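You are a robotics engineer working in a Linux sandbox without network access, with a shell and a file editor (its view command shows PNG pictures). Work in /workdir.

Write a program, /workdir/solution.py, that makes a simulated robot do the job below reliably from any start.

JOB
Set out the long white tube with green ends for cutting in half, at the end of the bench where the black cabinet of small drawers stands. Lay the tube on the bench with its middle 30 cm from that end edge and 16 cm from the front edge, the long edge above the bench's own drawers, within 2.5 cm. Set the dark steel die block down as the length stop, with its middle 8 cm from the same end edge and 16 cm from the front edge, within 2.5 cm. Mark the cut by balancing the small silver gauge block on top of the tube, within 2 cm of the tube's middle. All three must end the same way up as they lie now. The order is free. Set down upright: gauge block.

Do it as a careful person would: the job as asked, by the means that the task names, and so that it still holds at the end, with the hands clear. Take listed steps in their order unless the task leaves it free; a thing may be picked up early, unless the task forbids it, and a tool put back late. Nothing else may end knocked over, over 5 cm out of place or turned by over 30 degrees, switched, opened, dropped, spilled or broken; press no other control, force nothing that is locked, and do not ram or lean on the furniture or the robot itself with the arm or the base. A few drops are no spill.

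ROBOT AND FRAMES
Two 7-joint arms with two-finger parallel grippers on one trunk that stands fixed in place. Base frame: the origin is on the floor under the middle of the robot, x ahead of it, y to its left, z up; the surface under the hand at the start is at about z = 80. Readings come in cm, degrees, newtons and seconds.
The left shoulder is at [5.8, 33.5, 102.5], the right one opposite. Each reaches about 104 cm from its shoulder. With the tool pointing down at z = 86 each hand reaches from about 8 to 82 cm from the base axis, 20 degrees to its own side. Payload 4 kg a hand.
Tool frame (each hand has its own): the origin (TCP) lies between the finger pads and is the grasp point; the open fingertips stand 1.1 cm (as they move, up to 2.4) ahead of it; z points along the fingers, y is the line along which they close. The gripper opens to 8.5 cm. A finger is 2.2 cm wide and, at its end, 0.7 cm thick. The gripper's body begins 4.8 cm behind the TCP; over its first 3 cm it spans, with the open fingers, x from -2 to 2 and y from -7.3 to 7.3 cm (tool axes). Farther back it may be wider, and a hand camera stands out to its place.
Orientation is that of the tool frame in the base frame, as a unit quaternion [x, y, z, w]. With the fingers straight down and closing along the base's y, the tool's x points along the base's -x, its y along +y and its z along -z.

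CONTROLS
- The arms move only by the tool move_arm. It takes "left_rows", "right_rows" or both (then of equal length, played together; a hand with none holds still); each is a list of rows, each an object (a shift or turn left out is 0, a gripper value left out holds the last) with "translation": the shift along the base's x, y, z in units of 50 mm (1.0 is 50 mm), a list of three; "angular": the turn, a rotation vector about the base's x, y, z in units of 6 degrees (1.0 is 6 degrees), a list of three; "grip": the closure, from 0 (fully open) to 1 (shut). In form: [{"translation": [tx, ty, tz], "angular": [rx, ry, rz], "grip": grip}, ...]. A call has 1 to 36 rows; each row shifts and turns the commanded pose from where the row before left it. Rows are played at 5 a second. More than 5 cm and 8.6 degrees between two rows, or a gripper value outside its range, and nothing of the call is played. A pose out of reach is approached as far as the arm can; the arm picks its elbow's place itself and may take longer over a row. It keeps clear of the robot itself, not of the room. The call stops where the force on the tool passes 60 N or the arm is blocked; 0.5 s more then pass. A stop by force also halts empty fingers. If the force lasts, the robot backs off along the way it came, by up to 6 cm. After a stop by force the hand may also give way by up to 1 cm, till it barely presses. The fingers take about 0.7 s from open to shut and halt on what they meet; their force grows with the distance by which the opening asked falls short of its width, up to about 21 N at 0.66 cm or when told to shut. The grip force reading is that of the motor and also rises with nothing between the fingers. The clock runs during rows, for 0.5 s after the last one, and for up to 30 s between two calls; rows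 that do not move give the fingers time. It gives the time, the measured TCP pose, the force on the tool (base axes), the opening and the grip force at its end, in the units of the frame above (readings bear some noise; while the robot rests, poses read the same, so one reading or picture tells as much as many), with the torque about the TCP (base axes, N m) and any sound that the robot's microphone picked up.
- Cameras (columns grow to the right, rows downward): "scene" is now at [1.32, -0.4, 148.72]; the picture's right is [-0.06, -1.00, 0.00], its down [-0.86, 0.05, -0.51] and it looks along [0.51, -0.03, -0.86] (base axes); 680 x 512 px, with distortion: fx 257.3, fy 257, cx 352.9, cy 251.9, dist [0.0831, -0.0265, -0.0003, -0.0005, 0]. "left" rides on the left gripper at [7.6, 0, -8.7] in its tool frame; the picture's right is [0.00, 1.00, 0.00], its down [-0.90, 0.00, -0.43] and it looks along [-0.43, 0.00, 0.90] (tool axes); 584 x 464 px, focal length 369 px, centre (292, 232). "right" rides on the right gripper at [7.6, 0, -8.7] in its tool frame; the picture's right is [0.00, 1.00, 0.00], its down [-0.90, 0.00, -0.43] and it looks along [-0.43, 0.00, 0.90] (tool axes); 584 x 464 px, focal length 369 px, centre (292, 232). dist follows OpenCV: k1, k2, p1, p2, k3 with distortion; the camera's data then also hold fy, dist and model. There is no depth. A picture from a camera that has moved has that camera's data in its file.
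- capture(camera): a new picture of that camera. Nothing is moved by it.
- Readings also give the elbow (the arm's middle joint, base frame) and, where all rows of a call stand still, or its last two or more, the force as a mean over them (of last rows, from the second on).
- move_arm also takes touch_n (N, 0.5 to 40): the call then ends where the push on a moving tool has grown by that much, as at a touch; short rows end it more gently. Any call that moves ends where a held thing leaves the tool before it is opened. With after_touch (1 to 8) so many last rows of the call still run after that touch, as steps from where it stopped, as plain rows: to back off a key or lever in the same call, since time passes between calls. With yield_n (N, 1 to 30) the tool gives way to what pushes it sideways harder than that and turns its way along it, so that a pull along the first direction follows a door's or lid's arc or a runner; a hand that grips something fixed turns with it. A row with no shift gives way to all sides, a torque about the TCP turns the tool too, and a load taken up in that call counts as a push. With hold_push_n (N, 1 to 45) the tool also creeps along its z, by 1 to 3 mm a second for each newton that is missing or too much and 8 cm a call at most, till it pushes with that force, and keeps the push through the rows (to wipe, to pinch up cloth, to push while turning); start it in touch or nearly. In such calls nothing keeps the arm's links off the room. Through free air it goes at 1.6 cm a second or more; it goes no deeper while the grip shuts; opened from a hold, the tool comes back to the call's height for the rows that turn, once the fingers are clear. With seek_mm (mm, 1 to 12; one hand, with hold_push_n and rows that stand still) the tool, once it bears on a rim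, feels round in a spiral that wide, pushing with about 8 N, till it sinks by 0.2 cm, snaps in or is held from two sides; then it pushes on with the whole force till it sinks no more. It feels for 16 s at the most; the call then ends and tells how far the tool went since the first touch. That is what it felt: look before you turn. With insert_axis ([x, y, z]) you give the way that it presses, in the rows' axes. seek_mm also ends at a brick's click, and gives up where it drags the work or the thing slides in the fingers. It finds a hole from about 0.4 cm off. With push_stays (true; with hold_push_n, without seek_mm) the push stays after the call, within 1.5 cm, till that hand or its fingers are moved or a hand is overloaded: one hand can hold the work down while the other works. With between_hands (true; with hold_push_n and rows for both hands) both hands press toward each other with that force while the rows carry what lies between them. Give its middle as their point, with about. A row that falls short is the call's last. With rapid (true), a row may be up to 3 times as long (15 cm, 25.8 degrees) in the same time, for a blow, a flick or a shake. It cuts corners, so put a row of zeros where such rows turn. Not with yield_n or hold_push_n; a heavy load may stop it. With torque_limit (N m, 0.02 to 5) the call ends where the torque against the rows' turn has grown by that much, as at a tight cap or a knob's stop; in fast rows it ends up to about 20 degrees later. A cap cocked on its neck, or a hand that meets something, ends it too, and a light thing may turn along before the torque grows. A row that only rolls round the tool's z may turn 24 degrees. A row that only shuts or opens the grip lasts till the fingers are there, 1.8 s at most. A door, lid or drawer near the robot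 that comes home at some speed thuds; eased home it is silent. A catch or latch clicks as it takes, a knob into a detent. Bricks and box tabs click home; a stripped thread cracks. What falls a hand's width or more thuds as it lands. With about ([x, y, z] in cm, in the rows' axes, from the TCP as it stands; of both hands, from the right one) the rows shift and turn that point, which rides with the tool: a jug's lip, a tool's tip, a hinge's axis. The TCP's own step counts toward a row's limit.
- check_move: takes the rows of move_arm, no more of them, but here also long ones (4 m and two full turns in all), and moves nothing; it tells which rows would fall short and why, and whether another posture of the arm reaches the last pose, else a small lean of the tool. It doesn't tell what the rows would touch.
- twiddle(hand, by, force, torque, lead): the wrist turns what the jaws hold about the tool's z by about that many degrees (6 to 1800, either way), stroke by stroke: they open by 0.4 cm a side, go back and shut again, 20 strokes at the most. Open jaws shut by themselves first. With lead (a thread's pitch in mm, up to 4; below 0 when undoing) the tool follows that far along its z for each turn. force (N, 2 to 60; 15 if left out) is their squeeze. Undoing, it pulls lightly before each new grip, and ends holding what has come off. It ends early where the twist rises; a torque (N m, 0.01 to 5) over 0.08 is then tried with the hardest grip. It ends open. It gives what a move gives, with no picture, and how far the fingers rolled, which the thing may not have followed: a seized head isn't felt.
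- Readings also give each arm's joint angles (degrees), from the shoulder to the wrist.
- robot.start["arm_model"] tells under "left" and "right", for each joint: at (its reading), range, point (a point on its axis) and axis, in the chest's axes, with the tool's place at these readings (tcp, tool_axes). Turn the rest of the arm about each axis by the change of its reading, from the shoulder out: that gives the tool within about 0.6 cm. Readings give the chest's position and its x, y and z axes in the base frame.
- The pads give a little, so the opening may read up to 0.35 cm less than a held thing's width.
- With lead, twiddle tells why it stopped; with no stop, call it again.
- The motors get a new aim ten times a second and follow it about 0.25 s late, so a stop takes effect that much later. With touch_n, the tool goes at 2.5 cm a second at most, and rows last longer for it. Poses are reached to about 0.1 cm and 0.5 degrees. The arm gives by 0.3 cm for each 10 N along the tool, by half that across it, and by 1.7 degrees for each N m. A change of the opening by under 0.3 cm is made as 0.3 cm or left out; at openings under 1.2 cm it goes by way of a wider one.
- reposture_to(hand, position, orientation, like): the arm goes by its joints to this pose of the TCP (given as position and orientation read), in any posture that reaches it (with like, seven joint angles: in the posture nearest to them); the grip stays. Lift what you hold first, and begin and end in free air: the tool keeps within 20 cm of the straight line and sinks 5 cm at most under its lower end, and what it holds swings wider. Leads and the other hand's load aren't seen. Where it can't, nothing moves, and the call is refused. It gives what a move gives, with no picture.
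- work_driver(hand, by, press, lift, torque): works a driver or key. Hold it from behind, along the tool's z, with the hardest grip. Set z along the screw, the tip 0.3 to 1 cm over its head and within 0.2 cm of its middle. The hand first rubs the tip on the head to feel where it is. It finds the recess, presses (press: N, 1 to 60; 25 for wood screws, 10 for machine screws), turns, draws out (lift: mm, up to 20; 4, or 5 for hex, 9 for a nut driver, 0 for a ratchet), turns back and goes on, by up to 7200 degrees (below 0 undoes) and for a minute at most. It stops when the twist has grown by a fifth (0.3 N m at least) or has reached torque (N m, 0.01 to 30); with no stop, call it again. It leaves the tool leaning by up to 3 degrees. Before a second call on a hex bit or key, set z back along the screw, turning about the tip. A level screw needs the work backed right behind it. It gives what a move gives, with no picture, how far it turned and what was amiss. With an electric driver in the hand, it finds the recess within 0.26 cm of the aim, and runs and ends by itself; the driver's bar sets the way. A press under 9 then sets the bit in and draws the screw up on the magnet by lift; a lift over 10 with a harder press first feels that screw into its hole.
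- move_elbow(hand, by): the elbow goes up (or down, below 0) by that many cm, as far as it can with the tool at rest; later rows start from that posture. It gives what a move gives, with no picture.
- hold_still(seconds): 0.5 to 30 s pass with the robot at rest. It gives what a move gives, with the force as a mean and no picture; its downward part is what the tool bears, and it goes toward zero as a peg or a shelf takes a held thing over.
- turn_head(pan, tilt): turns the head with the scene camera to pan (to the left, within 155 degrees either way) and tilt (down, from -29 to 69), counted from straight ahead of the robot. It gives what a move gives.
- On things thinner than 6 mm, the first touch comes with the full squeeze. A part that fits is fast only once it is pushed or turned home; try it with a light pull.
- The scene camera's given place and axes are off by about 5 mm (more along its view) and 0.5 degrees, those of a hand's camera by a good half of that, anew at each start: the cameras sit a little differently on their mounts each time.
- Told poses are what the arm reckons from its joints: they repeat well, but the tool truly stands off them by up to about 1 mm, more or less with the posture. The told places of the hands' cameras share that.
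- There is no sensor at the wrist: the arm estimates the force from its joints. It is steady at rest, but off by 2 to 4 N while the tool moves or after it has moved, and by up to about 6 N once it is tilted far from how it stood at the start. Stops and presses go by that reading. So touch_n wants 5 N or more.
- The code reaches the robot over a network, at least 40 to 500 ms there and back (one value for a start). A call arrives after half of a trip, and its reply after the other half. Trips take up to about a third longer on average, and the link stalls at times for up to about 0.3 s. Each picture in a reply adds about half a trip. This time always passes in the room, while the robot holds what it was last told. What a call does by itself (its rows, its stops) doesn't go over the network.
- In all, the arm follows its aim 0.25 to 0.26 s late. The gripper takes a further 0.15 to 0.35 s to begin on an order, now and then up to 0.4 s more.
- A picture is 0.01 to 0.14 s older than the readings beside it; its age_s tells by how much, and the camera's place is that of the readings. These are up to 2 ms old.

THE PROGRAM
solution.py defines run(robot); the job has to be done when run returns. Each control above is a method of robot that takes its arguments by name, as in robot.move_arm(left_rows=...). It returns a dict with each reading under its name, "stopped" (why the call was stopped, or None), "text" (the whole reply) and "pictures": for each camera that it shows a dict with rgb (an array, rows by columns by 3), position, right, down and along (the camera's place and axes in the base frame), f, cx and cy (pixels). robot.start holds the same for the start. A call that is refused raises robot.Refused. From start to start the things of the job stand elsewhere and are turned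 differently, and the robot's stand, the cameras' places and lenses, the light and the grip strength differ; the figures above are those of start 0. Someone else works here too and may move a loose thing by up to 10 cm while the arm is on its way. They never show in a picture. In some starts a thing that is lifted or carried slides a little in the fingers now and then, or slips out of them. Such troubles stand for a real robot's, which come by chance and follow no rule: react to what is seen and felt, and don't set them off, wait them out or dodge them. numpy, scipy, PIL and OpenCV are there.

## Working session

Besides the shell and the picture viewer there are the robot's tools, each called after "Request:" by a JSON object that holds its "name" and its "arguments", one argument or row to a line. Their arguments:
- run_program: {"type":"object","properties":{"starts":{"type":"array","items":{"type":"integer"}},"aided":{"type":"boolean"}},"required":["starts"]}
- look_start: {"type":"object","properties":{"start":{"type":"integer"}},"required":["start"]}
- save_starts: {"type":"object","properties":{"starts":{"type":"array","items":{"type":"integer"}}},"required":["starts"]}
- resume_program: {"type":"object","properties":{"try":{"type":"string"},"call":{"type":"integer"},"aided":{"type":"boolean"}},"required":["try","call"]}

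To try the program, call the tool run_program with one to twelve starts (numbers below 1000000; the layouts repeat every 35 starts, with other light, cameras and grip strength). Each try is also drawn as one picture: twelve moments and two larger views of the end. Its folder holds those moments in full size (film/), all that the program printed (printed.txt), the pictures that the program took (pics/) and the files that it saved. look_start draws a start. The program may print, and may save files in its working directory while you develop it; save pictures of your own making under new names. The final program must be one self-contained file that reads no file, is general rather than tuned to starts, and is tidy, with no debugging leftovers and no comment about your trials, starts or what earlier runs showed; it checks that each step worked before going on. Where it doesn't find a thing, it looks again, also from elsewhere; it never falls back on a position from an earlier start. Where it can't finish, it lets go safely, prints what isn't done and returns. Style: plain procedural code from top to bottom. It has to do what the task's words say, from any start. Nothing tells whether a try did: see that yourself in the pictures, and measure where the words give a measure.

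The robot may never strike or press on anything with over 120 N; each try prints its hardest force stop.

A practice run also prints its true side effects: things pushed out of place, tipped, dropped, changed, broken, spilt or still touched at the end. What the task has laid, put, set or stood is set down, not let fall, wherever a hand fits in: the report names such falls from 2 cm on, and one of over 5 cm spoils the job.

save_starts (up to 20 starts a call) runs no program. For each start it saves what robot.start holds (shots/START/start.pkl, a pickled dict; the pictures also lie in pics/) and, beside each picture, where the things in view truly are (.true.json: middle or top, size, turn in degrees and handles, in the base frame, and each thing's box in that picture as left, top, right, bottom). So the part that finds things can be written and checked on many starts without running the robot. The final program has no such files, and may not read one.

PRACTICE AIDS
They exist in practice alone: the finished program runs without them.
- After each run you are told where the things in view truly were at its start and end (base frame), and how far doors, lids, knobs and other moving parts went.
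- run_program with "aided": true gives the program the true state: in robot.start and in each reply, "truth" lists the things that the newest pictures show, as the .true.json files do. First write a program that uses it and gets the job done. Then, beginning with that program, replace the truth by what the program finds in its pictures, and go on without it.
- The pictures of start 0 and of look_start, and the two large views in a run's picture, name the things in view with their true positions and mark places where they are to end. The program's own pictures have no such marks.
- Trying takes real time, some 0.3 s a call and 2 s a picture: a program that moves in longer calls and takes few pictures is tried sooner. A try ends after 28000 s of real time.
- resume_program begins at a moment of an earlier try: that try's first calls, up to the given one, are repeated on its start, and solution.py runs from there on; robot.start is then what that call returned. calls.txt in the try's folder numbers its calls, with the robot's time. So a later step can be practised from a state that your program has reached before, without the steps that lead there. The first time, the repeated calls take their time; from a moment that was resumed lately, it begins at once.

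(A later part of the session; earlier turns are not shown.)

```bash
cd /workdir && wc -l core.py && sed -n 1,430p core.py
```

```text
848 core.py
"""Sets out a tube for cutting: the tube, a die as the length stop, a gauge block as the cut mark.

Lengths are in cm and angles in degrees. A pose is (xy, yaw) in the base frame, yaw being the
direction of a thing's long side. Bench places are (from the front edge, from the end edge).
"""
import cv2
import numpy as np
from scipy.spatial.transform import Rotation

BENCH_Z = 80.0
SIZE = {"tube": (27.2, 2.2, 1.4), "die": (6.0, 4.0, 1.6), "block": (3.5, 1.8, 2.0)}  # die: its base
HEIGHT = {"tube": 1.4, "die": 3.8, "block": 2.0}
TUBE_TOP = BENCH_Z + HEIGHT["tube"]
PLUG_SPAN = 26.9  # between the tube's green ends, as they appear from above
GOAL = {"tube": (16.0, 30.0), "die": (16.0, 8.0)}
GOAL_TOLERANCE = 1.4
MARK_TOLERANCE = (1.2, 0.6)  # of the block, along and across the tube
SEARCH_PLACES = [(27, 14), (42, 27), (27, 50), (27, 32), (14, 14), (14, 36), (42, 10), (42, 48), (24, 62)]
SPARE_PLACES = [(28, 50), (28, 32), (28, 14), (6, 52)]
FAIR_SCORE = {"tube": 0.5, "die": 0.78, "block": 0.62}  # a match that may be acted on
SURE_SCORE = {"tube": 0.5, "die": 0.84, "block": 0.72}  # a match that ends the search
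MARK_SCORE = 0.5  # for the block on the tube, where two views agree
ATTEMPTS = 8

SIDE = {"left": 1, "right": -1}
SHOULDER = {"left": np.array([5.8, 33.5]), "right": np.array([5.8, -33.5])}
POSTURE = [-45, 10, -45, 99, 8, 80, 155]  # joints of a parked arm: elbow out, the wrist free to turn inward
REACH = 67.0  # from the shoulder, with the tool pointing down
FULL_OPEN = 8.5
GRASP_HEIGHT = 2.7  # of the TCP over a thing's foot: the fingertips stay 0.3 above it
HOVER_Z = BENCH_Z + 8.5
VIEW_Z = BENCH_Z + 23.0
CABINET_ROOM = 11.0  # what the upright hand needs in front of the cabinet
CARRY_GAP = 1.7  # a thing that slides down in the fingers still clears what is under it
TOUCH_N = 6.0


class Unfinished(Exception):
    """The job cannot be carried on."""


# ---------------------------------------------------------------- geometry

def heading(yaw):
    return np.array([np.cos(np.radians(yaw)), np.sin(np.radians(yaw))])


def frame(yaw):
    return np.array([heading(yaw), heading(yaw + 90)])


def wrap(angle, period):
    return (angle + period / 2) % period - period / 2


def lifted(xy, z):
    xy = np.asarray(xy, float)
    return np.concatenate([xy, np.full(xy.shape[:-1] + (1,), z)], -1)


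def grid(centre, half_x, half_y, step):
    xs = np.linspace(-half_x, half_x, int(round(2 * half_x / step)) + 1)
    ys = np.linspace(-half_y, half_y, int(round(2 * half_y / step)) + 1)
    return np.stack(np.meshgrid(xs, ys, indexing="ij"), -1) + centre


def distance_to(points, size, pose):
    """Distance of each point from a rectangle."""
    local = np.abs((points - pose[0]) @ frame(pose[1]).T) - np.array(size[:2]) / 2
    return np.linalg.norm(np.maximum(local, 0), axis=-1)


def gap(size, pose, other_size, other_pose):
    """Room between two rectangles."""
    points = grid((0, 0), size[0] / 2, size[1] / 2, 0.4) @ frame(pose[1]) + pose[0]
    return distance_to(points, other_size, other_pose).min()


def from_bench(job, place):
    return job["corner"] + np.asarray(place, float) @ frame(job["turn"])


def to_bench(job, xy):
    return (xy - job["corner"]) @ frame(job["turn"]).T


# ---------------------------------------------------------------- pictures

def project(pic, points):
    d = points - pic["position"]
    depth = np.maximum(d @ pic["along"], 1e-3)
    x, y = d @ pic["right"] / depth, d @ pic["down"] / depth
    if "dist" in pic:
        k1, k2, p1, p2, k3 = pic["dist"]
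        r = np.minimum(x * x + y * y, 3.0)
        gain = 1 + r * (k1 + r * (k2 + r * k3))
        x, y = (x * gain + 2 * p1 * x * y + p2 * (r + 2 * x * x),
                y * gain + 2 * p2 * x * y + p1 * (r + 2 * y * y))
    return np.stack([pic["cx"] + pic["f"] * x, pic["cy"] + pic.get("fy", pic["f"]) * y], -1)


def sample(pic, layer, points):
    """A layer of the picture at a two-dimensional array of points in space; 0 outside it."""
    uv = np.clip(project(pic, points), -50, 5000).astype(np.float32)
    return cv2.remap(pic[layer], uv[..., 0], uv[..., 1], cv2.INTER_LINEAR)


def prepare(pic, fingers=()):
    """Adds layers: colour, brightness, what the fingers leave free, and the slope of sharp edges."""
    pic = dict(pic)
    pic["colour"] = cv2.GaussianBlur(np.asarray(pic["rgb"], np.float32), (0, 0), 0.7)
    pic["grey"] = np.asarray(pic["rgb"], np.float32).mean(2)
    pic["free"] = np.zeros(pic["grey"].shape, np.float32)
    pic["free"][3:-3, 3:-3] = 1
    for corners in fingers:
        cv2.fillConvexPoly(pic["free"], cv2.convexHull(project(pic, corners).astype(np.int32)), 0)
    level = np.log(pic["grey"] + 25)
    sharp = cv2.GaussianBlur(level, (0, 0), 0.9) - cv2.GaussianBlur(level, (0, 0), 2.5)
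    slope = np.dstack([cv2.Sobel(sharp, cv2.CV_32F, 1, 0), cv2.Sobel(sharp, cv2.CV_32F, 0, 1)]) / 8
    pic["slope"] = slope * pic["free"][..., None]
    return pic


def look(job, camera):
    pic = job["robot"].capture(camera=camera)["pictures"][camera]
    if camera == "scene":
        return prepare(pic)
    axes = tool_rotation(job, camera).as_matrix()
    half = job["state"][camera + "_width"] / 2
    boxes = [((half - 0.3, half + 1.4), (-3.0, 2.7 - 0.066 * half ** 2)), ((half - 0.3, 7.6), (-5.0, -1.5))]
    fingers = [np.array([[x, side * y, z] for x in (-1.5, 1.5) for y in ys for z in zs]) @ axes.T + tcp(job, camera)
               for side in (-1, 1) for ys, zs in boxes]
    return prepare(pic, fingers)


def spot_corner(pic, centre, half, step):
    """Where the white top's front and right edges meet, and the bench's turn."""
    cells = grid(centre, half, half, step)
    points = lifted(cells, BENCH_Z)
    colour, free = sample(pic, "colour", points), sample(pic, "free", points) > 0.99
    darkest, brightest = colour.min(-1), colour.max(-1)
    white = np.percentile(darkest, 95)
    top = free & (darkest > 0.7 * brightest) & (darkest > 0.4 * white)
    floor = free & ((darkest < 0.6 * brightest - 3) | (brightest < 0.25 * white))
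    front = cells[4:-4][floor[:-8] & top[8:]]
    end = cells[:, 4:-4][floor[:, :-8] & top[:, 8:]]
    if min(len(front), len(end)) == 0:
        return None
    best = None
    for turn in np.arange(-25, 25.1, 0.25):
        counts, offsets = [], []
        for points, normal in ((front, heading(turn)), (end, heading(turn + 90))):
            along = np.sort(points @ normal)
            inside = np.searchsorted(along, along + 7 * step) - np.arange(len(along))
            first = inside.argmax()
            counts.append(inside[first])
            offsets.append(along[first:first + inside[first]].mean())
        if best is None or sum(counts) > sum(best[0]):
            best = counts, offsets, turn
    counts, offsets, turn = best
    if min(counts) < 400:
        return None
    return np.array(offsets) @ frame(turn), turn


def spot_cabinet(job, pic, across, half):
    """How far from the front edge the cabinet's black foot lies, around this distance from the end edge."""
    places = grid((50, across), 20, half, 0.1)
    points = lifted(from_bench(job, places), BENCH_Z)
    grey, free = sample(pic, "grey", points), sample(pic, "free", points) > 0.99
    if not free.any():
        return None
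    dark = (free & (grey < 0.3 * np.percentile(grey[free], 90))).sum(1)
    rows = np.flatnonzero((dark > 0.7 * free.sum(1)) & (dark > 100))
    return places[rows[0], 0, 0] if len(rows) else None


def on_work_area(job, xy):
    place = to_bench(job, xy)
    return 1.2 < place[0] < job["cabinet"] - 0.5 and 1.2 < place[1] < 80


def spot_plugs(job, pic):
    """The middles of small green things on the bench."""
    step = 0.1
    cells = grid(from_bench(job, (30, 38)), 32, 42, step)
    points = lifted(cells, BENCH_Z + HEIGHT["tube"] / 2)
    red, green, blue = np.moveaxis(sample(pic, "colour", points), -1, 0)
    hidden = sample(pic, "free", points) < 0.99
    mask = (green > 1.25 * red + 8) & (green > 1.1 * blue) & (green > 45)
    count, labels, stats, _ = cv2.connectedComponentsWithStats(mask.astype(np.uint8))
    plugs = []
    for label in range(1, count):
        if 0.35 < stats[label, cv2.CC_STAT_AREA] * step ** 2 < 10 and stats[label, 2:4].max() * step < 5:
            blob = labels == label
            if hidden[blob].mean() < 0.1 and on_work_area(job, cells[blob].mean(0)):
                plugs.append(cells[blob].mean(0))
    return plugs


def spot_tube(job, pic):
    plugs = spot_plugs(job, pic)
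    pairs = [(abs(np.linalg.norm(a - b) - PLUG_SPAN), a, b) for i, a in enumerate(plugs) for b in plugs[:i]]
    misfit, a, b = min(pairs, key=lambda pair: pair[0], default=(np.inf, None, None))
    if misfit > 2.5:
        return None
    return (a + b) / 2, np.degrees(np.arctan2(*(b - a)[::-1]))


def saturate(strength):
    return strength / (strength + 0.008)


def rectangles(pic, size, floor, centre, radius):
    """Poses at which the top face of a box may lie, the likeliest first."""
    step = 0.1
    length, width, height = size
    cells = grid(centre, radius + length, radius + length, step)
    points = lifted(cells, floor + height)
    slope, pixels = sample(pic, "slope", points), project(pic, points)
    ways = [project(pic, points + shift) - pixels for shift in ([step, 0, 0], [0, step, 0])]
    slope = np.dstack([(slope * way).sum(-1) / (np.linalg.norm(way, axis=-1) + 1e-9) for way in ways])
    best, best_yaw = np.zeros(slope.shape[:2]), np.zeros(slope.shape[:2])
    for yaw in range(0, 180, 5):
        score = 0.0
        for turn, extent, offset in ((yaw, length, width / 2), (yaw + 90, width, length / 2)):
            along, normal = frame(turn)
            reach = int(0.42 * extent / step)
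            kernel = np.zeros((2 * reach + 1, 2 * reach + 1), np.float32)
            for t in range(-reach, reach + 1):
                kernel[tuple(np.round(reach + t * along).astype(int))] += 1 / (2 * reach + 1)
            line = saturate(np.abs(cv2.filter2D((slope @ normal).astype(np.float32), -1, kernel)))
            line = cv2.dilate(line, np.ones((2, 2), np.uint8))
            shift = np.round(normal * offset / step).astype(int)
            score = score + (np.roll(line, shift, (0, 1)) + np.roll(line, -shift, (0, 1))) / 4
        best_yaw[score > best] = yaw
        best = np.maximum(best, score)
    peak = (best == cv2.dilate(best, np.ones((7, 7), np.uint8))) & (best > 0.3)
    peak &= np.abs(cells - centre).max(-1) <= radius
    order = np.argsort(-best[peak])
    return list(zip(cells[peak][order], best_yaw[peak][order]))


def edge_score(pic, size, floor, centres, yaw):
    """How well the visible edges of a box at each of these centres lie on sharp edges, from 0 to 1."""
    length, width, height = size
    a, b = heading(yaw) * length / 2, heading(yaw + 90) * width / 2
    corners = [a + b, b - a, -a - b, a - b]
    middle = centres.mean(0)
    scores, weights = [], []
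    for p, q in zip(corners, corners[1:] + corners[:1]):
        eye = pic["position"] - lifted(middle + (p + q) / 2, floor)
        edges = [(floor + height, 1.0)]
        if eye[:2] @ (p + q) / np.linalg.norm(p + q) * height / eye[2] > 0.25:
            edges.append((floor, 0.4))
        line = p + np.linspace(0.08, 0.92, int(np.linalg.norm(q - p) / 0.15))[:, None] * (q - p)
        for z, weight in edges:
            ends = project(pic, lifted(middle + np.array([p, q]), z))
            normal = (ends[1] - ends[0])[::-1] * [1, -1]
            across = sample(pic, "slope", lifted(centres[:, None] + line, z)) @ (normal / np.linalg.norm(normal))
            scores.append(saturate(np.mean([np.abs(half.mean(1)) for half in np.array_split(across, 2, 1)], 0)))
            weights.append(weight)
    return np.average(scores, 0, weights)


def unevenness(pic, size, floor, pose):
    """The contrast of the strongest stripe on the top face of a box."""
    length, width, height = size
    face = grid((0, 0), length / 2 - 0.3, width / 2 - 0.3, 0.05) @ frame(pose[1]) + pose[0]
    level = np.log(sample(pic, "grey", lifted(face, floor + height)) + 25)
    stripes = []
    for profile, degree in ((level.mean(1), 3), (level.mean(0), 1)):
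        t = np.linspace(-1, 1, len(profile))
        stripes.append(np.abs(profile - np.polyval(np.polyfit(t, profile, degree), t)).max())
    return max(stripes)


def fit_box(pic, size, floor, pose):
    xy, yaw = pose
    for reach, step, turns in ((0.3, 0.075, (-6, -3, 0, 3, 6)), (0.06, 0.03, (-2, -1, 0, 1, 2))):
        centres = grid(xy, reach, reach, step).reshape(-1, 2)
        scores = np.array([edge_score(pic, size, floor, centres, yaw + turn) for turn in turns])
        i, j = np.unravel_index(scores.argmax(), scores.shape)
        xy, yaw = centres[j], yaw + turns[i]
    return scores.max(), (xy, yaw)


def looks_right(pic, kind, floor, pose):
    """Both steel things are grey, and the die is darker than what lies around it."""
    length, width, height = SIZE[kind]
    face = grid((0, 0), length / 2 - 0.2, width / 2 - 0.2, 0.2) @ frame(pose[1])
    points = lifted(face + pose[0], floor + height)
    colour = sample(pic, "colour", points).reshape(-1, 3)
    if sample(pic, "free", points).mean() < 0.85 or np.mean(np.ptp(colour, axis=1) > 0.3 * colour.max(1) + 12) > 0.15:
        return False
    around = sample(pic, "grey", lifted(2.5 * face + pose[0], floor))
    return kind != "die" or np.median(colour) < 0.8 * np.percentile(around, 75)


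def may_lie_at(job, kind, pose, floor):
    xy, yaw = pose
    if floor == TUBE_TOP:
        tube = job["seen"]["tube"]
        return distance_to(xy, SIZE["tube"], tube) == 0 and abs(wrap(yaw - tube[1], 180)) < 45
    taken = [distance_to(xy, SIZE[name], other) < 0.5 for name, other in others(job, kind).items()]
    return on_work_area(job, xy) and (kind == "die" or not any(taken))


def spot_box(job, pic, kind, centre, radius, floor=BENCH_Z):
    """The best match for the die or the block around this place: its score and its pose."""
    fits = []
    for pose in rectangles(pic, SIZE[kind], floor, centre, radius):
        if may_lie_at(job, kind, pose, floor) and looks_right(pic, kind, floor, pose):
            score, pose = fit_box(pic, SIZE[kind], floor, pose)
            if kind == "block":
                score -= 2.5 * max(0, unevenness(pic, SIZE[kind], floor, pose) - 0.04)
            fits.append((score, pose))
            if len(fits) == 15:
                break
    return max(fits, key=lambda fit: fit[0], default=(0, None))


def spot(job, pic, kind, centre):
    if kind != "tube":
        return spot_box(job, pic, kind, centre, 16)
    pose = spot_tube(job, pic)
    return float(pose is not None), pose


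# ---------------------------------------------------------------- arms

def tcp(job, hand):
    return np.array(job["state"][hand + "_position"], float)


def tool_rotation(job, hand):
    return Rotation.from_quat(job["state"][hand + "_orientation"])


def pointing(yaw, lean):
    """The tool pointing down and leaning forward. At yaw 0 it closes along y, its camera toward the robot."""
    return Rotation.from_euler("yz", [180 - lean, yaw], degrees=True)


def attitude(job, hand):
    """The tool's yaw and lean."""
    _, y, z = tool_rotation(job, hand).as_matrix().T
    middle = 90 * SIDE[hand]
    yaw = middle + wrap(np.degrees(np.arctan2(-y[0], y[1])) - middle, 360)
    return yaw, np.degrees(np.arctan2(z[:2] @ heading(yaw), -z[2]))


def wrist_yaw(hand, yaw):
    """Of the two tool yaws that close along the same line, the one within the wrist's range."""
    middle = 75 * SIDE[hand]
    return middle + wrap(yaw - middle, 180)


def follow(job, hand, path, opening=None, **options):
    """Plays a path of (x, y, z, yaw, lean), one entry a row. Tells whether it ran to its end."""
    position, rotation = tcp(job, hand), tool_rotation(job, hand)
    rows = []
    for x, y, z, yaw, lean in path:
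        target = pointing(yaw, lean)
        row = {"translation": ((np.array([x, y, z]) - position) / 5).tolist(),
               "angular": ((target * rotation.inv()).as_rotvec(degrees=True) / 6).tolist()}
        if opening is not None:
            row["grip"] = 1 - opening / FULL_OPEN
        rows.append(row)
        position, rotation = np.array([x, y, z]), target
    for first in range(0, len(rows), 36):
        job["state"] = job["robot"].move_arm(**{hand + "_rows": rows[first:first + 36]}, **options)
        if job["state"]["stopped"]:
            return False
    return np.linalg.norm(tcp(job, hand) - position) < 0.7


def move(job, hand, position, yaw, lean=0.0, opening=None, pace=3.5, **options):
    """A straight move, at most pace cm a row."""
    start, end = np.array([*tcp(job, hand), *attitude(job, hand)]), np.array([*position, yaw, lean])
    count = int(max(np.linalg.norm((end - start)[:3]) / pace, np.linalg.norm((end - start)[3:]) / 7)) + 1
    return follow(job, hand, np.linspace(start, end, count + 1)[1:], opening, **options)


def shift_height(job, hand, z, **options):
    yaw, lean = attitude(job, hand)
    return move(job, hand, lifted(tcp(job, hand)[:2], z), yaw, lean, **options)


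def set_opening(job, hand, opening):
    job["state"] = job["robot"].move_arm(**{hand + "_rows": [{"grip": 1 - opening / FULL_OPEN}]})
    return job["state"][hand + "_width"]


def rise(job, hand):
    if tcp(job, hand)[2] < HOVER_Z - 1 and not shift_height(job, hand, HOVER_Z, pace=1.5):
        raise Unfinished(f"the {hand} hand cannot rise")


def park(job, hand, reposture=False):
    """Takes a hand out of the way, and its arm into the usual posture if it is in another."""
    place, yaw = np.array([36, 42 * SIDE[hand], BENCH_Z + 28]), 30 * SIDE[hand]
    if np.linalg.norm(tcp(job, hand) - place) > 2:
        rise(job, hand)
        reposture |= not move(job, hand, place, yaw, opening=FULL_OPEN)
        if job["state"]["stopped"]:
            raise Unfinished(f"the {hand} hand cannot get out of the way")
    if reposture or job["state"][hand + "_joint angles"][6] < 0:
        job["state"] = job["robot"].reposture_to(
            hand=hand, position=place.tolist(), orientation=pointing(yaw, 0).as_quat().tolist(), like=POSTURE)


def travel(job, hand, position, yaw, lean=0.0):
    """Takes an empty hand somewhere above the things, with the other hand out of its way."""
    park(job, "left" if hand == "right" else "right")
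    rise(job, hand)
    arrived = move(job, hand, position, yaw, lean, FULL_OPEN)
    if arrived or job["state"]["stopped"]:
        return arrived
    park(job, hand, reposture=True)
    return move(job, hand, position, yaw, lean, FULL_OPEN)


def hand_for(xy):
    return "left" if xy[1] > 3 else "right"


def view(job, xy, hand=None):
    """A hand camera's picture of this place from well above, leaning where the place is far or near the cabinet."""
    hand = hand or hand_for(xy)
```

```bash
cd /workdir && sed -n 431,900p core.py; cat mk.sh; cat summ.py
```

```text
    far = to_bench(job, xy)[0] > job["cabinet"] - 16 or np.linalg.norm(xy - SHOULDER[hand]) > REACH - 6
    lean, back = (15, 12) if far else (0, 2)
    travel(job, hand, lifted(xy - back * heading(job["turn"]), VIEW_Z), job["turn"], lean)
    return look(job, hand)


# ---------------------------------------------------------------- finding things

def measure_bench(job):
    """Finds the bench's corner and the cabinet with the head, then measures the corner from close by."""
    park(job, "left")
    park(job, "right")
    for pan, tilt in ((0, 58), (-20, 52), (15, 65)):
        job["state"] = job["robot"].turn_head(pan=pan, tilt=tilt)
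        pic = look(job, "scene")
        found = spot_corner(pic, (60, 0), 55, 0.25)
        if found:
            job["corner"], job["turn"] = found
            job["cabinet"] = spot_cabinet(job, pic, 30, 14)
            if job["cabinet"]:
                break
    else:
        raise Unfinished("the end of the bench with the cabinet was not found")
    for place, z in (((13, 12), VIEW_Z), ((11, 18), VIEW_Z + 6), ((14, 8), VIEW_Z - 4)):
        travel(job, "right", lifted(from_bench(job, place), z), job["turn"], -18)
        found = spot_corner(look(job, "right"), job["corner"] + 12, 22, 0.1)
        if found and np.linalg.norm(found[0] - job["corner"]) < 4:
            job["cabinet"] -= to_bench(job, found[0])[0]
            job["corner"] = found[0]
            return
    raise Unfinished("the bench's edges could not be measured")


def find(job, kind):
    """Looks for a thing where it was last seen, then all over this end of the bench."""
    places = [from_bench(job, place) for place in SEARCH_PLACES]
    if kind in job["seen"]:
        last = job["seen"][kind][0]
        places = [last] + sorted(places, key=lambda xy: np.linalg.norm(xy - last))
    else:
        places = places[len(job["seen"]):] + places[:len(job["seen"])]
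    best = (0, None)
    for xy in places:
        best = max(best, spot(job, view(job, xy), kind, xy), key=lambda fit: fit[0])
        if best[0] > SURE_SCORE[kind]:
            break
    if best[0] < FAIR_SCORE[kind]:
        raise Unfinished(f"the {kind} was not found")
    job["seen"][kind] = best[1]
    return best[1]


def measure_tube(job, hand, turn):
    """Looks at the tube from close by, square to it. Gives the picture if the tube is still about there."""
    xy, yaw = job["seen"]["tube"]
    for z in (HOVER_Z + 4, HOVER_Z + 9):
        travel(job, hand, lifted(xy, z), wrap(yaw - 90, 180) + turn)
        pic = look(job, hand)
        pose = spot_tube(job, pic)
        if pose:
            job["seen"]["tube"] = (pose[0], yaw + wrap(pose[1] - yaw, 180))
            return pic if np.linalg.norm(pose[0] - xy) < 2 else None
    return None


def inspect_tube(job):
    """Measures the tube, and the block if it is on top, from both sides, which cancels the camera's error."""
    tubes, marks = [], []
    for turn in (180, 0):
        pic = measure_tube(job, "left", turn)
        if pic is None:
            return False
        tubes.append(job["seen"]["tube"])
        score, block = spot_box(job, pic, "block", tubes[-1][0], 12, TUBE_TOP)
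        if score > MARK_SCORE:
            marks.append((score, block[0] - tubes[-1][0], block[1]))
    middle = (tubes[0][0] + tubes[1][0]) / 2
    job["seen"]["tube"] = (middle, (tubes[0][1] + tubes[1][1]) / 2)
    job["block_floor"] = BENCH_Z
    if marks:
        score, best, yaw = max(marks, key=lambda mark: mark[0])
        offsets = [offset for _, offset, _ in marks if np.linalg.norm(offset - best) < 1]
        if len(offsets) == 2 or score > FAIR_SCORE["block"]:
            job["seen"]["block"] = (middle + np.mean(offsets, 0), yaw)
            job["block_floor"] = TUBE_TOP
    return True


def tube_ends_from_head(job):
    """The tube's green ends as the head sees them, for telling whether it has moved."""
    return [plug for plug in spot_plugs(job, look(job, "scene"))
            if distance_to(plug, SIZE["tube"], job["seen"]["tube"]) < 12]


# ---------------------------------------------------------------- handling

def others(job, kind):
    return {name: pose for name, pose in job["seen"].items() if name != kind}


def floor_of(job, kind):
    return job["block_floor"] if kind == "block" else BENCH_Z


def opening_for(across):
    return min(across + 2.4, FULL_OPEN)


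def plan_grasp(job, hand, kind):
    """The grasp whose fingers have most room: its place, the tool's yaw, and the thing's width there."""
    xy, yaw = job["seen"][kind]
    length, width, _ = SIZE[kind]
    choices = [(yaw, width, shift) for shift in (0, 0.2 * length, -0.2 * length)]
    if kind != "tube":
        choices += [(yaw + 90, length, shift) for shift in (0, 0.3 * width, -0.3 * width)]
    obstacles = others(job, kind) if floor_of(job, kind) == BENCH_Z else {}
    plans = []
    for turn, across, shift in choices:
        turn = wrist_yaw(hand, turn)
        place = xy + shift * heading(turn)
        sweep = (2.2, opening_for(across) + 1.6)
        room = min([gap(sweep, (place, turn), SIZE[name], pose) for name, pose in obstacles.items()] + [0.5])
        plans.append((room, place, turn, across))
    return max(plans, key=lambda plan: plan[0])[1:]


def within_reach(job, hand, xy):
    return to_bench(job, xy)[0] < job["cabinet"] - CABINET_ROOM and np.linalg.norm(xy - SHOULDER[hand]) < REACH


def draw_tube_forward(job, hand):
    """Slides the tube away from the cabinet with the open fingertips, to where it can be gripped."""
    lean = 25
    xy, yaw = job["seen"]["tube"]
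    yaw = wrap(yaw - 90, 180)
    travel(job, hand, lifted(xy - 6 * heading(yaw), HOVER_Z + 2), yaw, lean)
    pic = look(job, hand)
    pose = spot_tube(job, pic)
    if pose is None:
        return
    job["seen"]["tube"] = pose
    if np.linalg.norm(pose[0] - xy) > 2.5:
        return
    xy, yaw = pose[0], wrap(pose[1] - 90, 180)
    place = to_bench(job, xy)
    job["cabinet"] = spot_cabinet(job, pic, np.clip(place[1], 22, 38), 10) or job["cabinet"]
    ahead = heading(yaw)
    pull = next((d for d in range(30) if within_reach(job, hand, xy - d * ahead)), 15) + 2.5
    behind = np.clip(job["cabinet"] - place[0] - 2.9, 0.0, 2.4)  # of the fingertips' lower edge
    hook = lifted(xy + (behind + 0.55) * ahead, BENCH_Z + 1.95)
    way_in = lifted(np.sin(np.radians(lean)) * ahead, -np.cos(np.radians(lean)))
    if not move(job, hand, hook - 3 * way_in, yaw, lean, pace=1.5):
        return
    hooked = move(job, hand, hook, yaw, lean, pace=0.3, touch_n=TOUCH_N)
    options = {"touch_n": 15} if hooked else {"hold_push_n": TOUCH_N}
    move(job, hand, tcp(job, hand) - lifted((pull + hooked) * ahead, 0), yaw, lean, pace=0.5, **options)
    move(job, hand, tcp(job, hand) + lifted(0.5 * ahead, 0) - 4 * way_in, yaw, lean, pace=1.0)
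    job["seen"]["tube"] = (xy - pull * ahead, pose[1])


def hover_over_tube(job, hand):
    """Measures the tube from close by, turns the hand across it, and checks that it still lies there."""
    if measure_tube(job, hand, 0) is None:
        return None
    middle = job["seen"]["tube"][0]
    place, yaw, across = plan_grasp(job, hand, "tube")
    if not within_reach(job, hand, middle) or not travel(job, hand, lifted(place, HOVER_Z), yaw):
        return None
    far_end = middle + PLUG_SPAN / 2 * heading(yaw)
    if np.linalg.norm(far_end - place) < PLUG_SPAN / 2 + 1:
        misses = [np.abs(frame(yaw) @ (plug - far_end)) for plug in spot_plugs(job, look(job, hand))]
        if not any(along < 2.5 and aside < 1.5 for along, aside in misses):
            return None
    return place, yaw, across


def hover_over_box(job, hand, kind):
    """Goes over the die or the block till a close look agrees with the look before."""
    z = HOVER_Z
    for _ in range(5):
        before = job["seen"][kind][0]
        place, yaw, _ = plan_grasp(job, hand, kind)
        if z > HOVER_Z + 4 or not travel(job, hand, lifted(place, z), yaw):
            return None
        score, pose = spot_box(job, look(job, hand), kind, before, 11, floor_of(job, kind))
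        if score < FAIR_SCORE[kind]:
            z += 4
            continue
        job["seen"][kind] = pose
        place, new_yaw, across = plan_grasp(job, hand, kind)
        if np.linalg.norm(pose[0] - before) < 1.2 and abs(wrap(new_yaw - yaw, 180)) < 12:
            return place, yaw + wrap(new_yaw - yaw, 180), across
        z = HOVER_Z
    return None


def pick(job, hand, kind):
    """Closes the hand on the thing and tells whether it holds it."""
    grasp = hover_over_tube(job, hand) if kind == "tube" else hover_over_box(job, hand, kind)
    if grasp is None:
        return False
    job["handled"] += 1
    place, yaw, across = grasp
    z = floor_of(job, kind) + GRASP_HEIGHT
    above = [*place, HOVER_Z - 1.5, yaw, 0]
    path = np.vstack([np.linspace([*tcp(job, hand), *attitude(job, hand)], above, 4)[1:],
                      np.linspace(above, [*place, z, yaw, 0], 10)[1:]])
    follow(job, hand, path, opening_for(across), touch_n=TOUCH_N)
    if tcp(job, hand)[2] > z + 0.3:
        rise(job, hand)
        return False
    if not across - 0.5 < set_opening(job, hand, 0) < across + 0.35:
        set_opening(job, hand, opening_for(across))
        rise(job, hand)
        return False
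    xy, thing_yaw = job["seen"][kind]
    job["held"] = {"hand": hand, "kind": kind, "across": across,
                   "ahead": (xy - tcp(job, hand)[:2]) @ heading(yaw), "turn": 90 * round((thing_yaw - yaw) / 90)}
    return True


def still_held(job):
    """Notes where the held thing is now. Where it has left the fingers, the hand rises clear of it."""
    held = job["held"]
    hand = held["hand"]
    yaw = attitude(job, hand)[0]
    job["seen"][held["kind"]] = (tcp(job, hand)[:2] + held["ahead"] * heading(yaw), yaw + held["turn"])
    width = job["state"][hand + "_width"]
    if width > held["across"] - 0.5:
        return True
    if width > 0.5:
        set_down(job, BENCH_Z)
    else:
        job["held"] = None
        rise(job, hand)
    return False


def squared_yaw(job, direction, period):
    """The nearest tool yaw within the wrist's range that is a whole number of periods from the direction."""
    hand = job["held"]["hand"]
    yaw = attitude(job, hand)[0]
    yaw += wrap(direction - yaw, period)
    return yaw + period * SIDE[hand] if yaw * SIDE[hand] < -30 else yaw


def carry(job, goal, goal_yaw):
    """Carries the held thing's middle straight to the goal, low, but above whatever lies in between."""
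    held = job["held"]
    hand, kind = held["hand"], held["kind"]
    start, yaw = tcp(job, hand), attitude(job, hand)[0]
    xy = start[:2] + held["ahead"] * heading(yaw)
    count = int(max(np.linalg.norm(goal - xy) / 0.9, abs(goal_yaw - yaw) / 4)) + 2
    poses = np.linspace([*xy, yaw], [*goal, goal_yaw], count)
    size = np.array(SIZE[kind][:2]) + [0.6, 2.0]
    under = [max([HEIGHT[name] for name, other in others(job, kind).items()
                  if gap(size, (pose[:2], pose[2] + held["turn"]), SIZE[name], other) < 1.0] + [0]) for pose in poses]
    rows_apart = np.abs(np.arange(count)[:, None] - np.arange(count))
    heights = BENCH_Z + GRASP_HEIGHT + CARRY_GAP + (under - 0.5 * np.maximum(rows_apart - 1, 0)).max(1)
    path = [[*(pose[:2] - held["ahead"] * heading(pose[2])), z, pose[2], 0] for pose, z in zip(poses, heights)]
    lift = np.linspace([*start, yaw, 0], path[0], int(abs(heights[0] - start[2]) / 0.5) + 2)
    arrived = follow(job, hand, np.vstack([lift[1:], path[1:]]))
    if not still_held(job):
        return False
    if not arrived:
        set_down(job, BENCH_Z)
    return arrived


def lower(job, floor):
    """Lowers the held thing till something bears it. False where it hangs free at the floor's height."""
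    hand = job["held"]["hand"]
    z = floor + GRASP_HEIGHT
    for _ in range(3):
        before = tcp(job, hand)[2]
        shift_height(job, hand, z - 0.6, pace=0.2, touch_n=TOUCH_N)
        height = tcp(job, hand)[2]
        if height < z + 0.25 or before - height < 0.15 or job["state"][hand + "_width"] < 0.5:
            break
    return height > z - 0.4


def let_go(job):
    held, job["held"] = job["held"], None
    if job["state"][held["hand"] + "_width"] > 0.5:
        set_opening(job, held["hand"], opening_for(held["across"]))
    rise(job, held["hand"])


def set_down(job, floor):
    lower(job, floor)
    let_go(job)


def beside(job, kind, goal, yaw, distance):
    """Where to wait for the last stretch, which comes at the goal square to the given direction."""
    across = heading(yaw + 90)
    return goal + np.clip((job["seen"][kind][0] - goal) @ across, -distance, distance) * across


# ---------------------------------------------------------------- the job

def in_place(job, kind):
    xy, yaw = job["seen"][kind]
    if kind == "block":
        middle, direction = job["seen"]["tube"]
        return job["block_floor"] == TUBE_TOP and (np.abs(frame(direction) @ (xy - middle)) < MARK_TOLERANCE).all()
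    straight = kind == "die" or abs(wrap(yaw - job["turn"] - 90, 180)) < 8
    return straight and np.linalg.norm(to_bench(job, xy) - GOAL[kind]) < GOAL_TOLERANCE


def goal_pose(job, kind):
    return from_bench(job, GOAL[kind]), job["turn"] + 90


def in_the_way(job, name, kind):
    size = (SIZE["die"][0],) * 2 if kind == "die" else SIZE[kind]
    return gap(size, goal_pose(job, kind), SIZE[name], job["seen"][name]) < 2.0


def put_block_aside(job):
    spares = [from_bench(job, place) for place in SPARE_PLACES]
    goal = max(spares, key=lambda xy: min([distance_to(xy, SIZE[name], pose)
                                           for name, pose in others(job, "block").items()] + [7]))
    if job["block_floor"] == BENCH_Z:
        find(job, "block")
    hand = hand_for((job["seen"]["block"][0] + goal) / 2)
    picked = pick(job, hand, "block")
    job["block_floor"] = BENCH_Z
    if picked and carry(job, goal, attitude(job, hand)[0]):
        set_down(job, BENCH_Z)


def set_out(job, kind):
    """Brings the die or the tube to its place, and tells whether a look has found it there."""
    goal, direction = goal_pose(job, kind)
    for _ in range(ATTEMPTS):
        xy, _ = find(job, kind)
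        if in_place(job, kind):
            return True
        hand = hand_for((xy + goal) / 2)
        if in_the_way(job, "block", kind) or (kind == "tube" and job["block_floor"] == TUBE_TOP):
            put_block_aside(job)
        elif in_the_way(job, "die" if kind == "tube" else "tube", kind):
            return False
        elif kind == "tube" and not within_reach(job, hand, xy):
            draw_tube_forward(job, hand)
        elif pick(job, hand, kind):
            yaw = squared_yaw(job, direction, 180 if kind == "tube" else 90)
            stops = [beside(job, kind, goal, direction, 8), goal] if kind == "tube" else [goal]
            if all(carry(job, stop, yaw) for stop in stops):
                set_down(job, BENCH_Z)
    return False


def mark_cut(job):
    """Balances the block on the tube's middle, and tells whether a look has found it there."""
    for _ in range(ATTEMPTS):
        if not inspect_tube(job):
            return False
        if in_place(job, "block"):
            return True
        middle, direction = job["seen"]["tube"]
        if job["block_floor"] == BENCH_Z:
            find(job, "block")
        ends = tube_ends_from_head(job)
        picked = pick(job, "left", "block")
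        job["block_floor"] = BENCH_Z
        if not picked:
            continue
        yaw = squared_yaw(job, direction, 180)
        waiting = beside(job, "block", middle, direction, 4.5)
        if not carry(job, waiting, yaw):
            continue
        now = tube_ends_from_head(job)
        if 0.8 < min((np.linalg.norm(a - b) for a in ends for b in now), default=0) < PLUG_SPAN / 2:
            set_down(job, BENCH_Z)
        elif carry(job, middle, yaw):
            if lower(job, TUBE_TOP):
                let_go(job)
            elif carry(job, middle + 4.5 * heading(job["turn"]), yaw):
                set_down(job, BENCH_Z)
    return False


def work(job):
    """Goes round the three things till one round finds them all in place without handling any."""
    measure_bench(job)
    for kind in ("die", "tube", "block"):
        find(job, kind)
    for _ in range(4):
        handled = job["handled"]
        for kind in ("die", "tube"):
            job["done"][kind] = False
            job["done"][kind] = set_out(job, kind)
        job["done"]["block"] = False
        job["done"]["block"] = job["done"]["tube"] and mark_cut(job)
        if all(job["done"].values()) and job["handled"] == handled:
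            return


def withdraw(job):
    if job["held"]:
        set_down(job, BENCH_Z)
    park(job, "left")
    park(job, "right")


def run(robot):
    job = {"robot": robot, "state": robot.start, "seen": {}, "held": None, "block_floor": BENCH_Z,
           "handled": 0, "done": dict.fromkeys(SIZE, False)}
    for step in (work, withdraw):
        try:
            step(job)
        except (Unfinished, robot.Refused) as reason:
            print(f"Stopped: {reason}")
    undone = [kind for kind, done in job["done"].items() if not done]
    print("Not seen in place: " + ", ".join(undone) if undone else "All three things are in place.")
cat core.py devtail.py > solution.py
import sys,glob,re,numpy as np
for d in sorted(sum([glob.glob(f'runs/{p}') for p in sys.argv[1:]],[])):
    L=open(d+'/log.txt').read().split('\n'); ev=[]; last={}; w=8.5; call=''; held=False; picks=0; fails=[]
    for l in L:
        m=re.match(r'#(\d+) t=(\S+) (\w+) .*? w (\S+)',l)
        if m:
            call=m.group(1); pw=w; w=float(m.group(4)); cur=l
            if 'left the tool' in l: ev.append(f'#{call} SLIP')
            elif 'stopped' in l and 'TOUCH' not in l: ev.append(f'#{call} '+l[l.index('stopped'):][:70])
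            elif 'TOUCH' in l and w>4.15: ev.append(f'#{call} touch-open')
        m=re.match(r'\s+TRUE (\w+ \w+) \[(.*?)\] (\S+) tilt (\S+)',l)
        if m:
            n=m.group(1).split()[1]; c=np.array(eval('['+m.group(2)+']')); t=float(m.group(4))
            if n in last and np.linalg.norm(c-last[n])>1.5 and w>4.15 and 'touch_n\': 15' not in cur: ev.append(f'#{call} {n} moved {(c-last[n]).round(1)}')
            if t>4: ev.append(f'#{call} {n} tilt {t}')
            last[n]=c
        m=re.match(r'\s+>#(\d+) (pick|carry|lower|inspect_tube|spot_tube) (False|None)',l)
        if m: ev.append(f'#{m.group(1)} {m.group(2)} {m.group(3)}')
        if re.match(r'\s+>#\d+ pick True',l): picks+=1
    sc={k:[float(x) for x in re.findall(r'spot_box '+k+r' .* score (\S+)','\n'.join(L))] for k in('die','block')}
    print(d[5:],'calls',call,'picks',picks,'|',L[-2][:30],'|','; '.join(ev[:10]),'| die',sc['die'][:9],'block',sc['block'][:16])
```

```bash
cd /workdir && sh mk.sh && cat devtail.py | head -80
```

```text
# ================= development logging
import pickle as _pk
_run = run
_print = print
_LOG = []
def print(*a):
    if not _LOG: _LOG.append(open("log.txt", "w"))
    _print(*a, file=_LOG[0], flush=True)
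    if not str(a[0]).startswith(("#", "  ")): _print(*a)
_NAMES = {"tube": "shipping tube", "die": "crimp die", "block": "gauge block"}
_T = {}
_N = [0]
class _Proxy:
    def __init__(s, r):
        s._r = r; s.start = r.start; s.Refused = r.Refused; s._note(r.start); s.last = r.start
    def _note(s, rep):
        for t in rep.get("truth") or []:
            if t["name"] in _NAMES.values():
                o = _T.get(t["name"])
                if o is None or o["centre"] != t["centre"] or o["yaw"] != t["yaw"]:
                    print("   TRUE", t["name"], t["centre"], t["yaw"], "tilt", t.get("tilt"), t.get("foot_top_z"))
            _T[t["name"]] = t
    def __getattr__(s, name):
        def f(**kw):
            rep = getattr(s._r, name)(**kw); _N[0] += 1
            if name == "move_arm":
                h = "left" if "left_rows" in kw else "right"
                print(f"#{_N[0]} t={rep['time']} {h} n={len(kw[h+'_rows'])}", {k: v for k, v in kw.items() if 'rows' not in k} or '', rep[h+"_position"], "w", rep[h+"_width"], "gf", rep[h+"_grip_force"], "F", rep[h+"_ft_force"], (rep["stopped"] or "")[:70].replace("the force on the tool changed by","TOUCH"), [ (k,v) for k,v in rep.items() if 'sound' in k or 'heard' in k or 'short' in k] or '')
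            if name == "reposture_to": print(f"#{_N[0]} t={rep['time']} reposture", kw["hand"], rep[kw["hand"]+"_position"], "w", rep[kw["hand"]+"_width"], rep[kw["hand"]+"_joint angles"], rep["stopped"])
            s._note(rep)
            if "time" in rep: s.last = rep
            if name == "capture":
                c = kw["camera"]; p = dict(rep["pictures"][c]); p["rgb"] = cv2.imencode(".png", p["rgb"])[1]
                _pk.dump({"pic": p, "cam": c, "state": {k: v for k, v in s.last.items() if k not in ("pictures", "truth")}, "truth": {k: v for k, v in _T.items() if 'drawer' not in k}, "fresh": [t["name"] for t in rep.get("truth") or []]}, open(f"cap_{_N[0]:03d}.pkl", "wb"))
            return rep
        return f
def _err(kind, pose):
    t = _T.get(_NAMES[kind])
    if pose is None: return "None"
    s = f"{np.round(pose[0], 2)} {pose[1]:.1f}"
    return s + (f" err {np.round(pose[0] - t['centre'][:2], 2)} {wrap(pose[1] - t['yaw'], 180):.1f}" if t else "")
def _wrapf(name, show):
    g = globals()[name]
    def f(*a, **k):
        r = g(*a, **k); print(f"  >#{_N[0]} {name}", show(a, r)); return r
    globals()[name] = f
_wrapf("spot_box", lambda a, r: f"{a[2]} {_err(a[2], r[1])} score {r[0]:.2f}")
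_wrapf("spot_tube", lambda a, r: _err("tube", r))
for _n in ("spot_corner", "spot_cabinet", "lower", "carry", "pick", "inspect_tube", "tube_ends_from_head"):
    if _n in globals(): _wrapf(_n, lambda a, r: r)
def run(robot):
    _run(_Proxy(robot))
```

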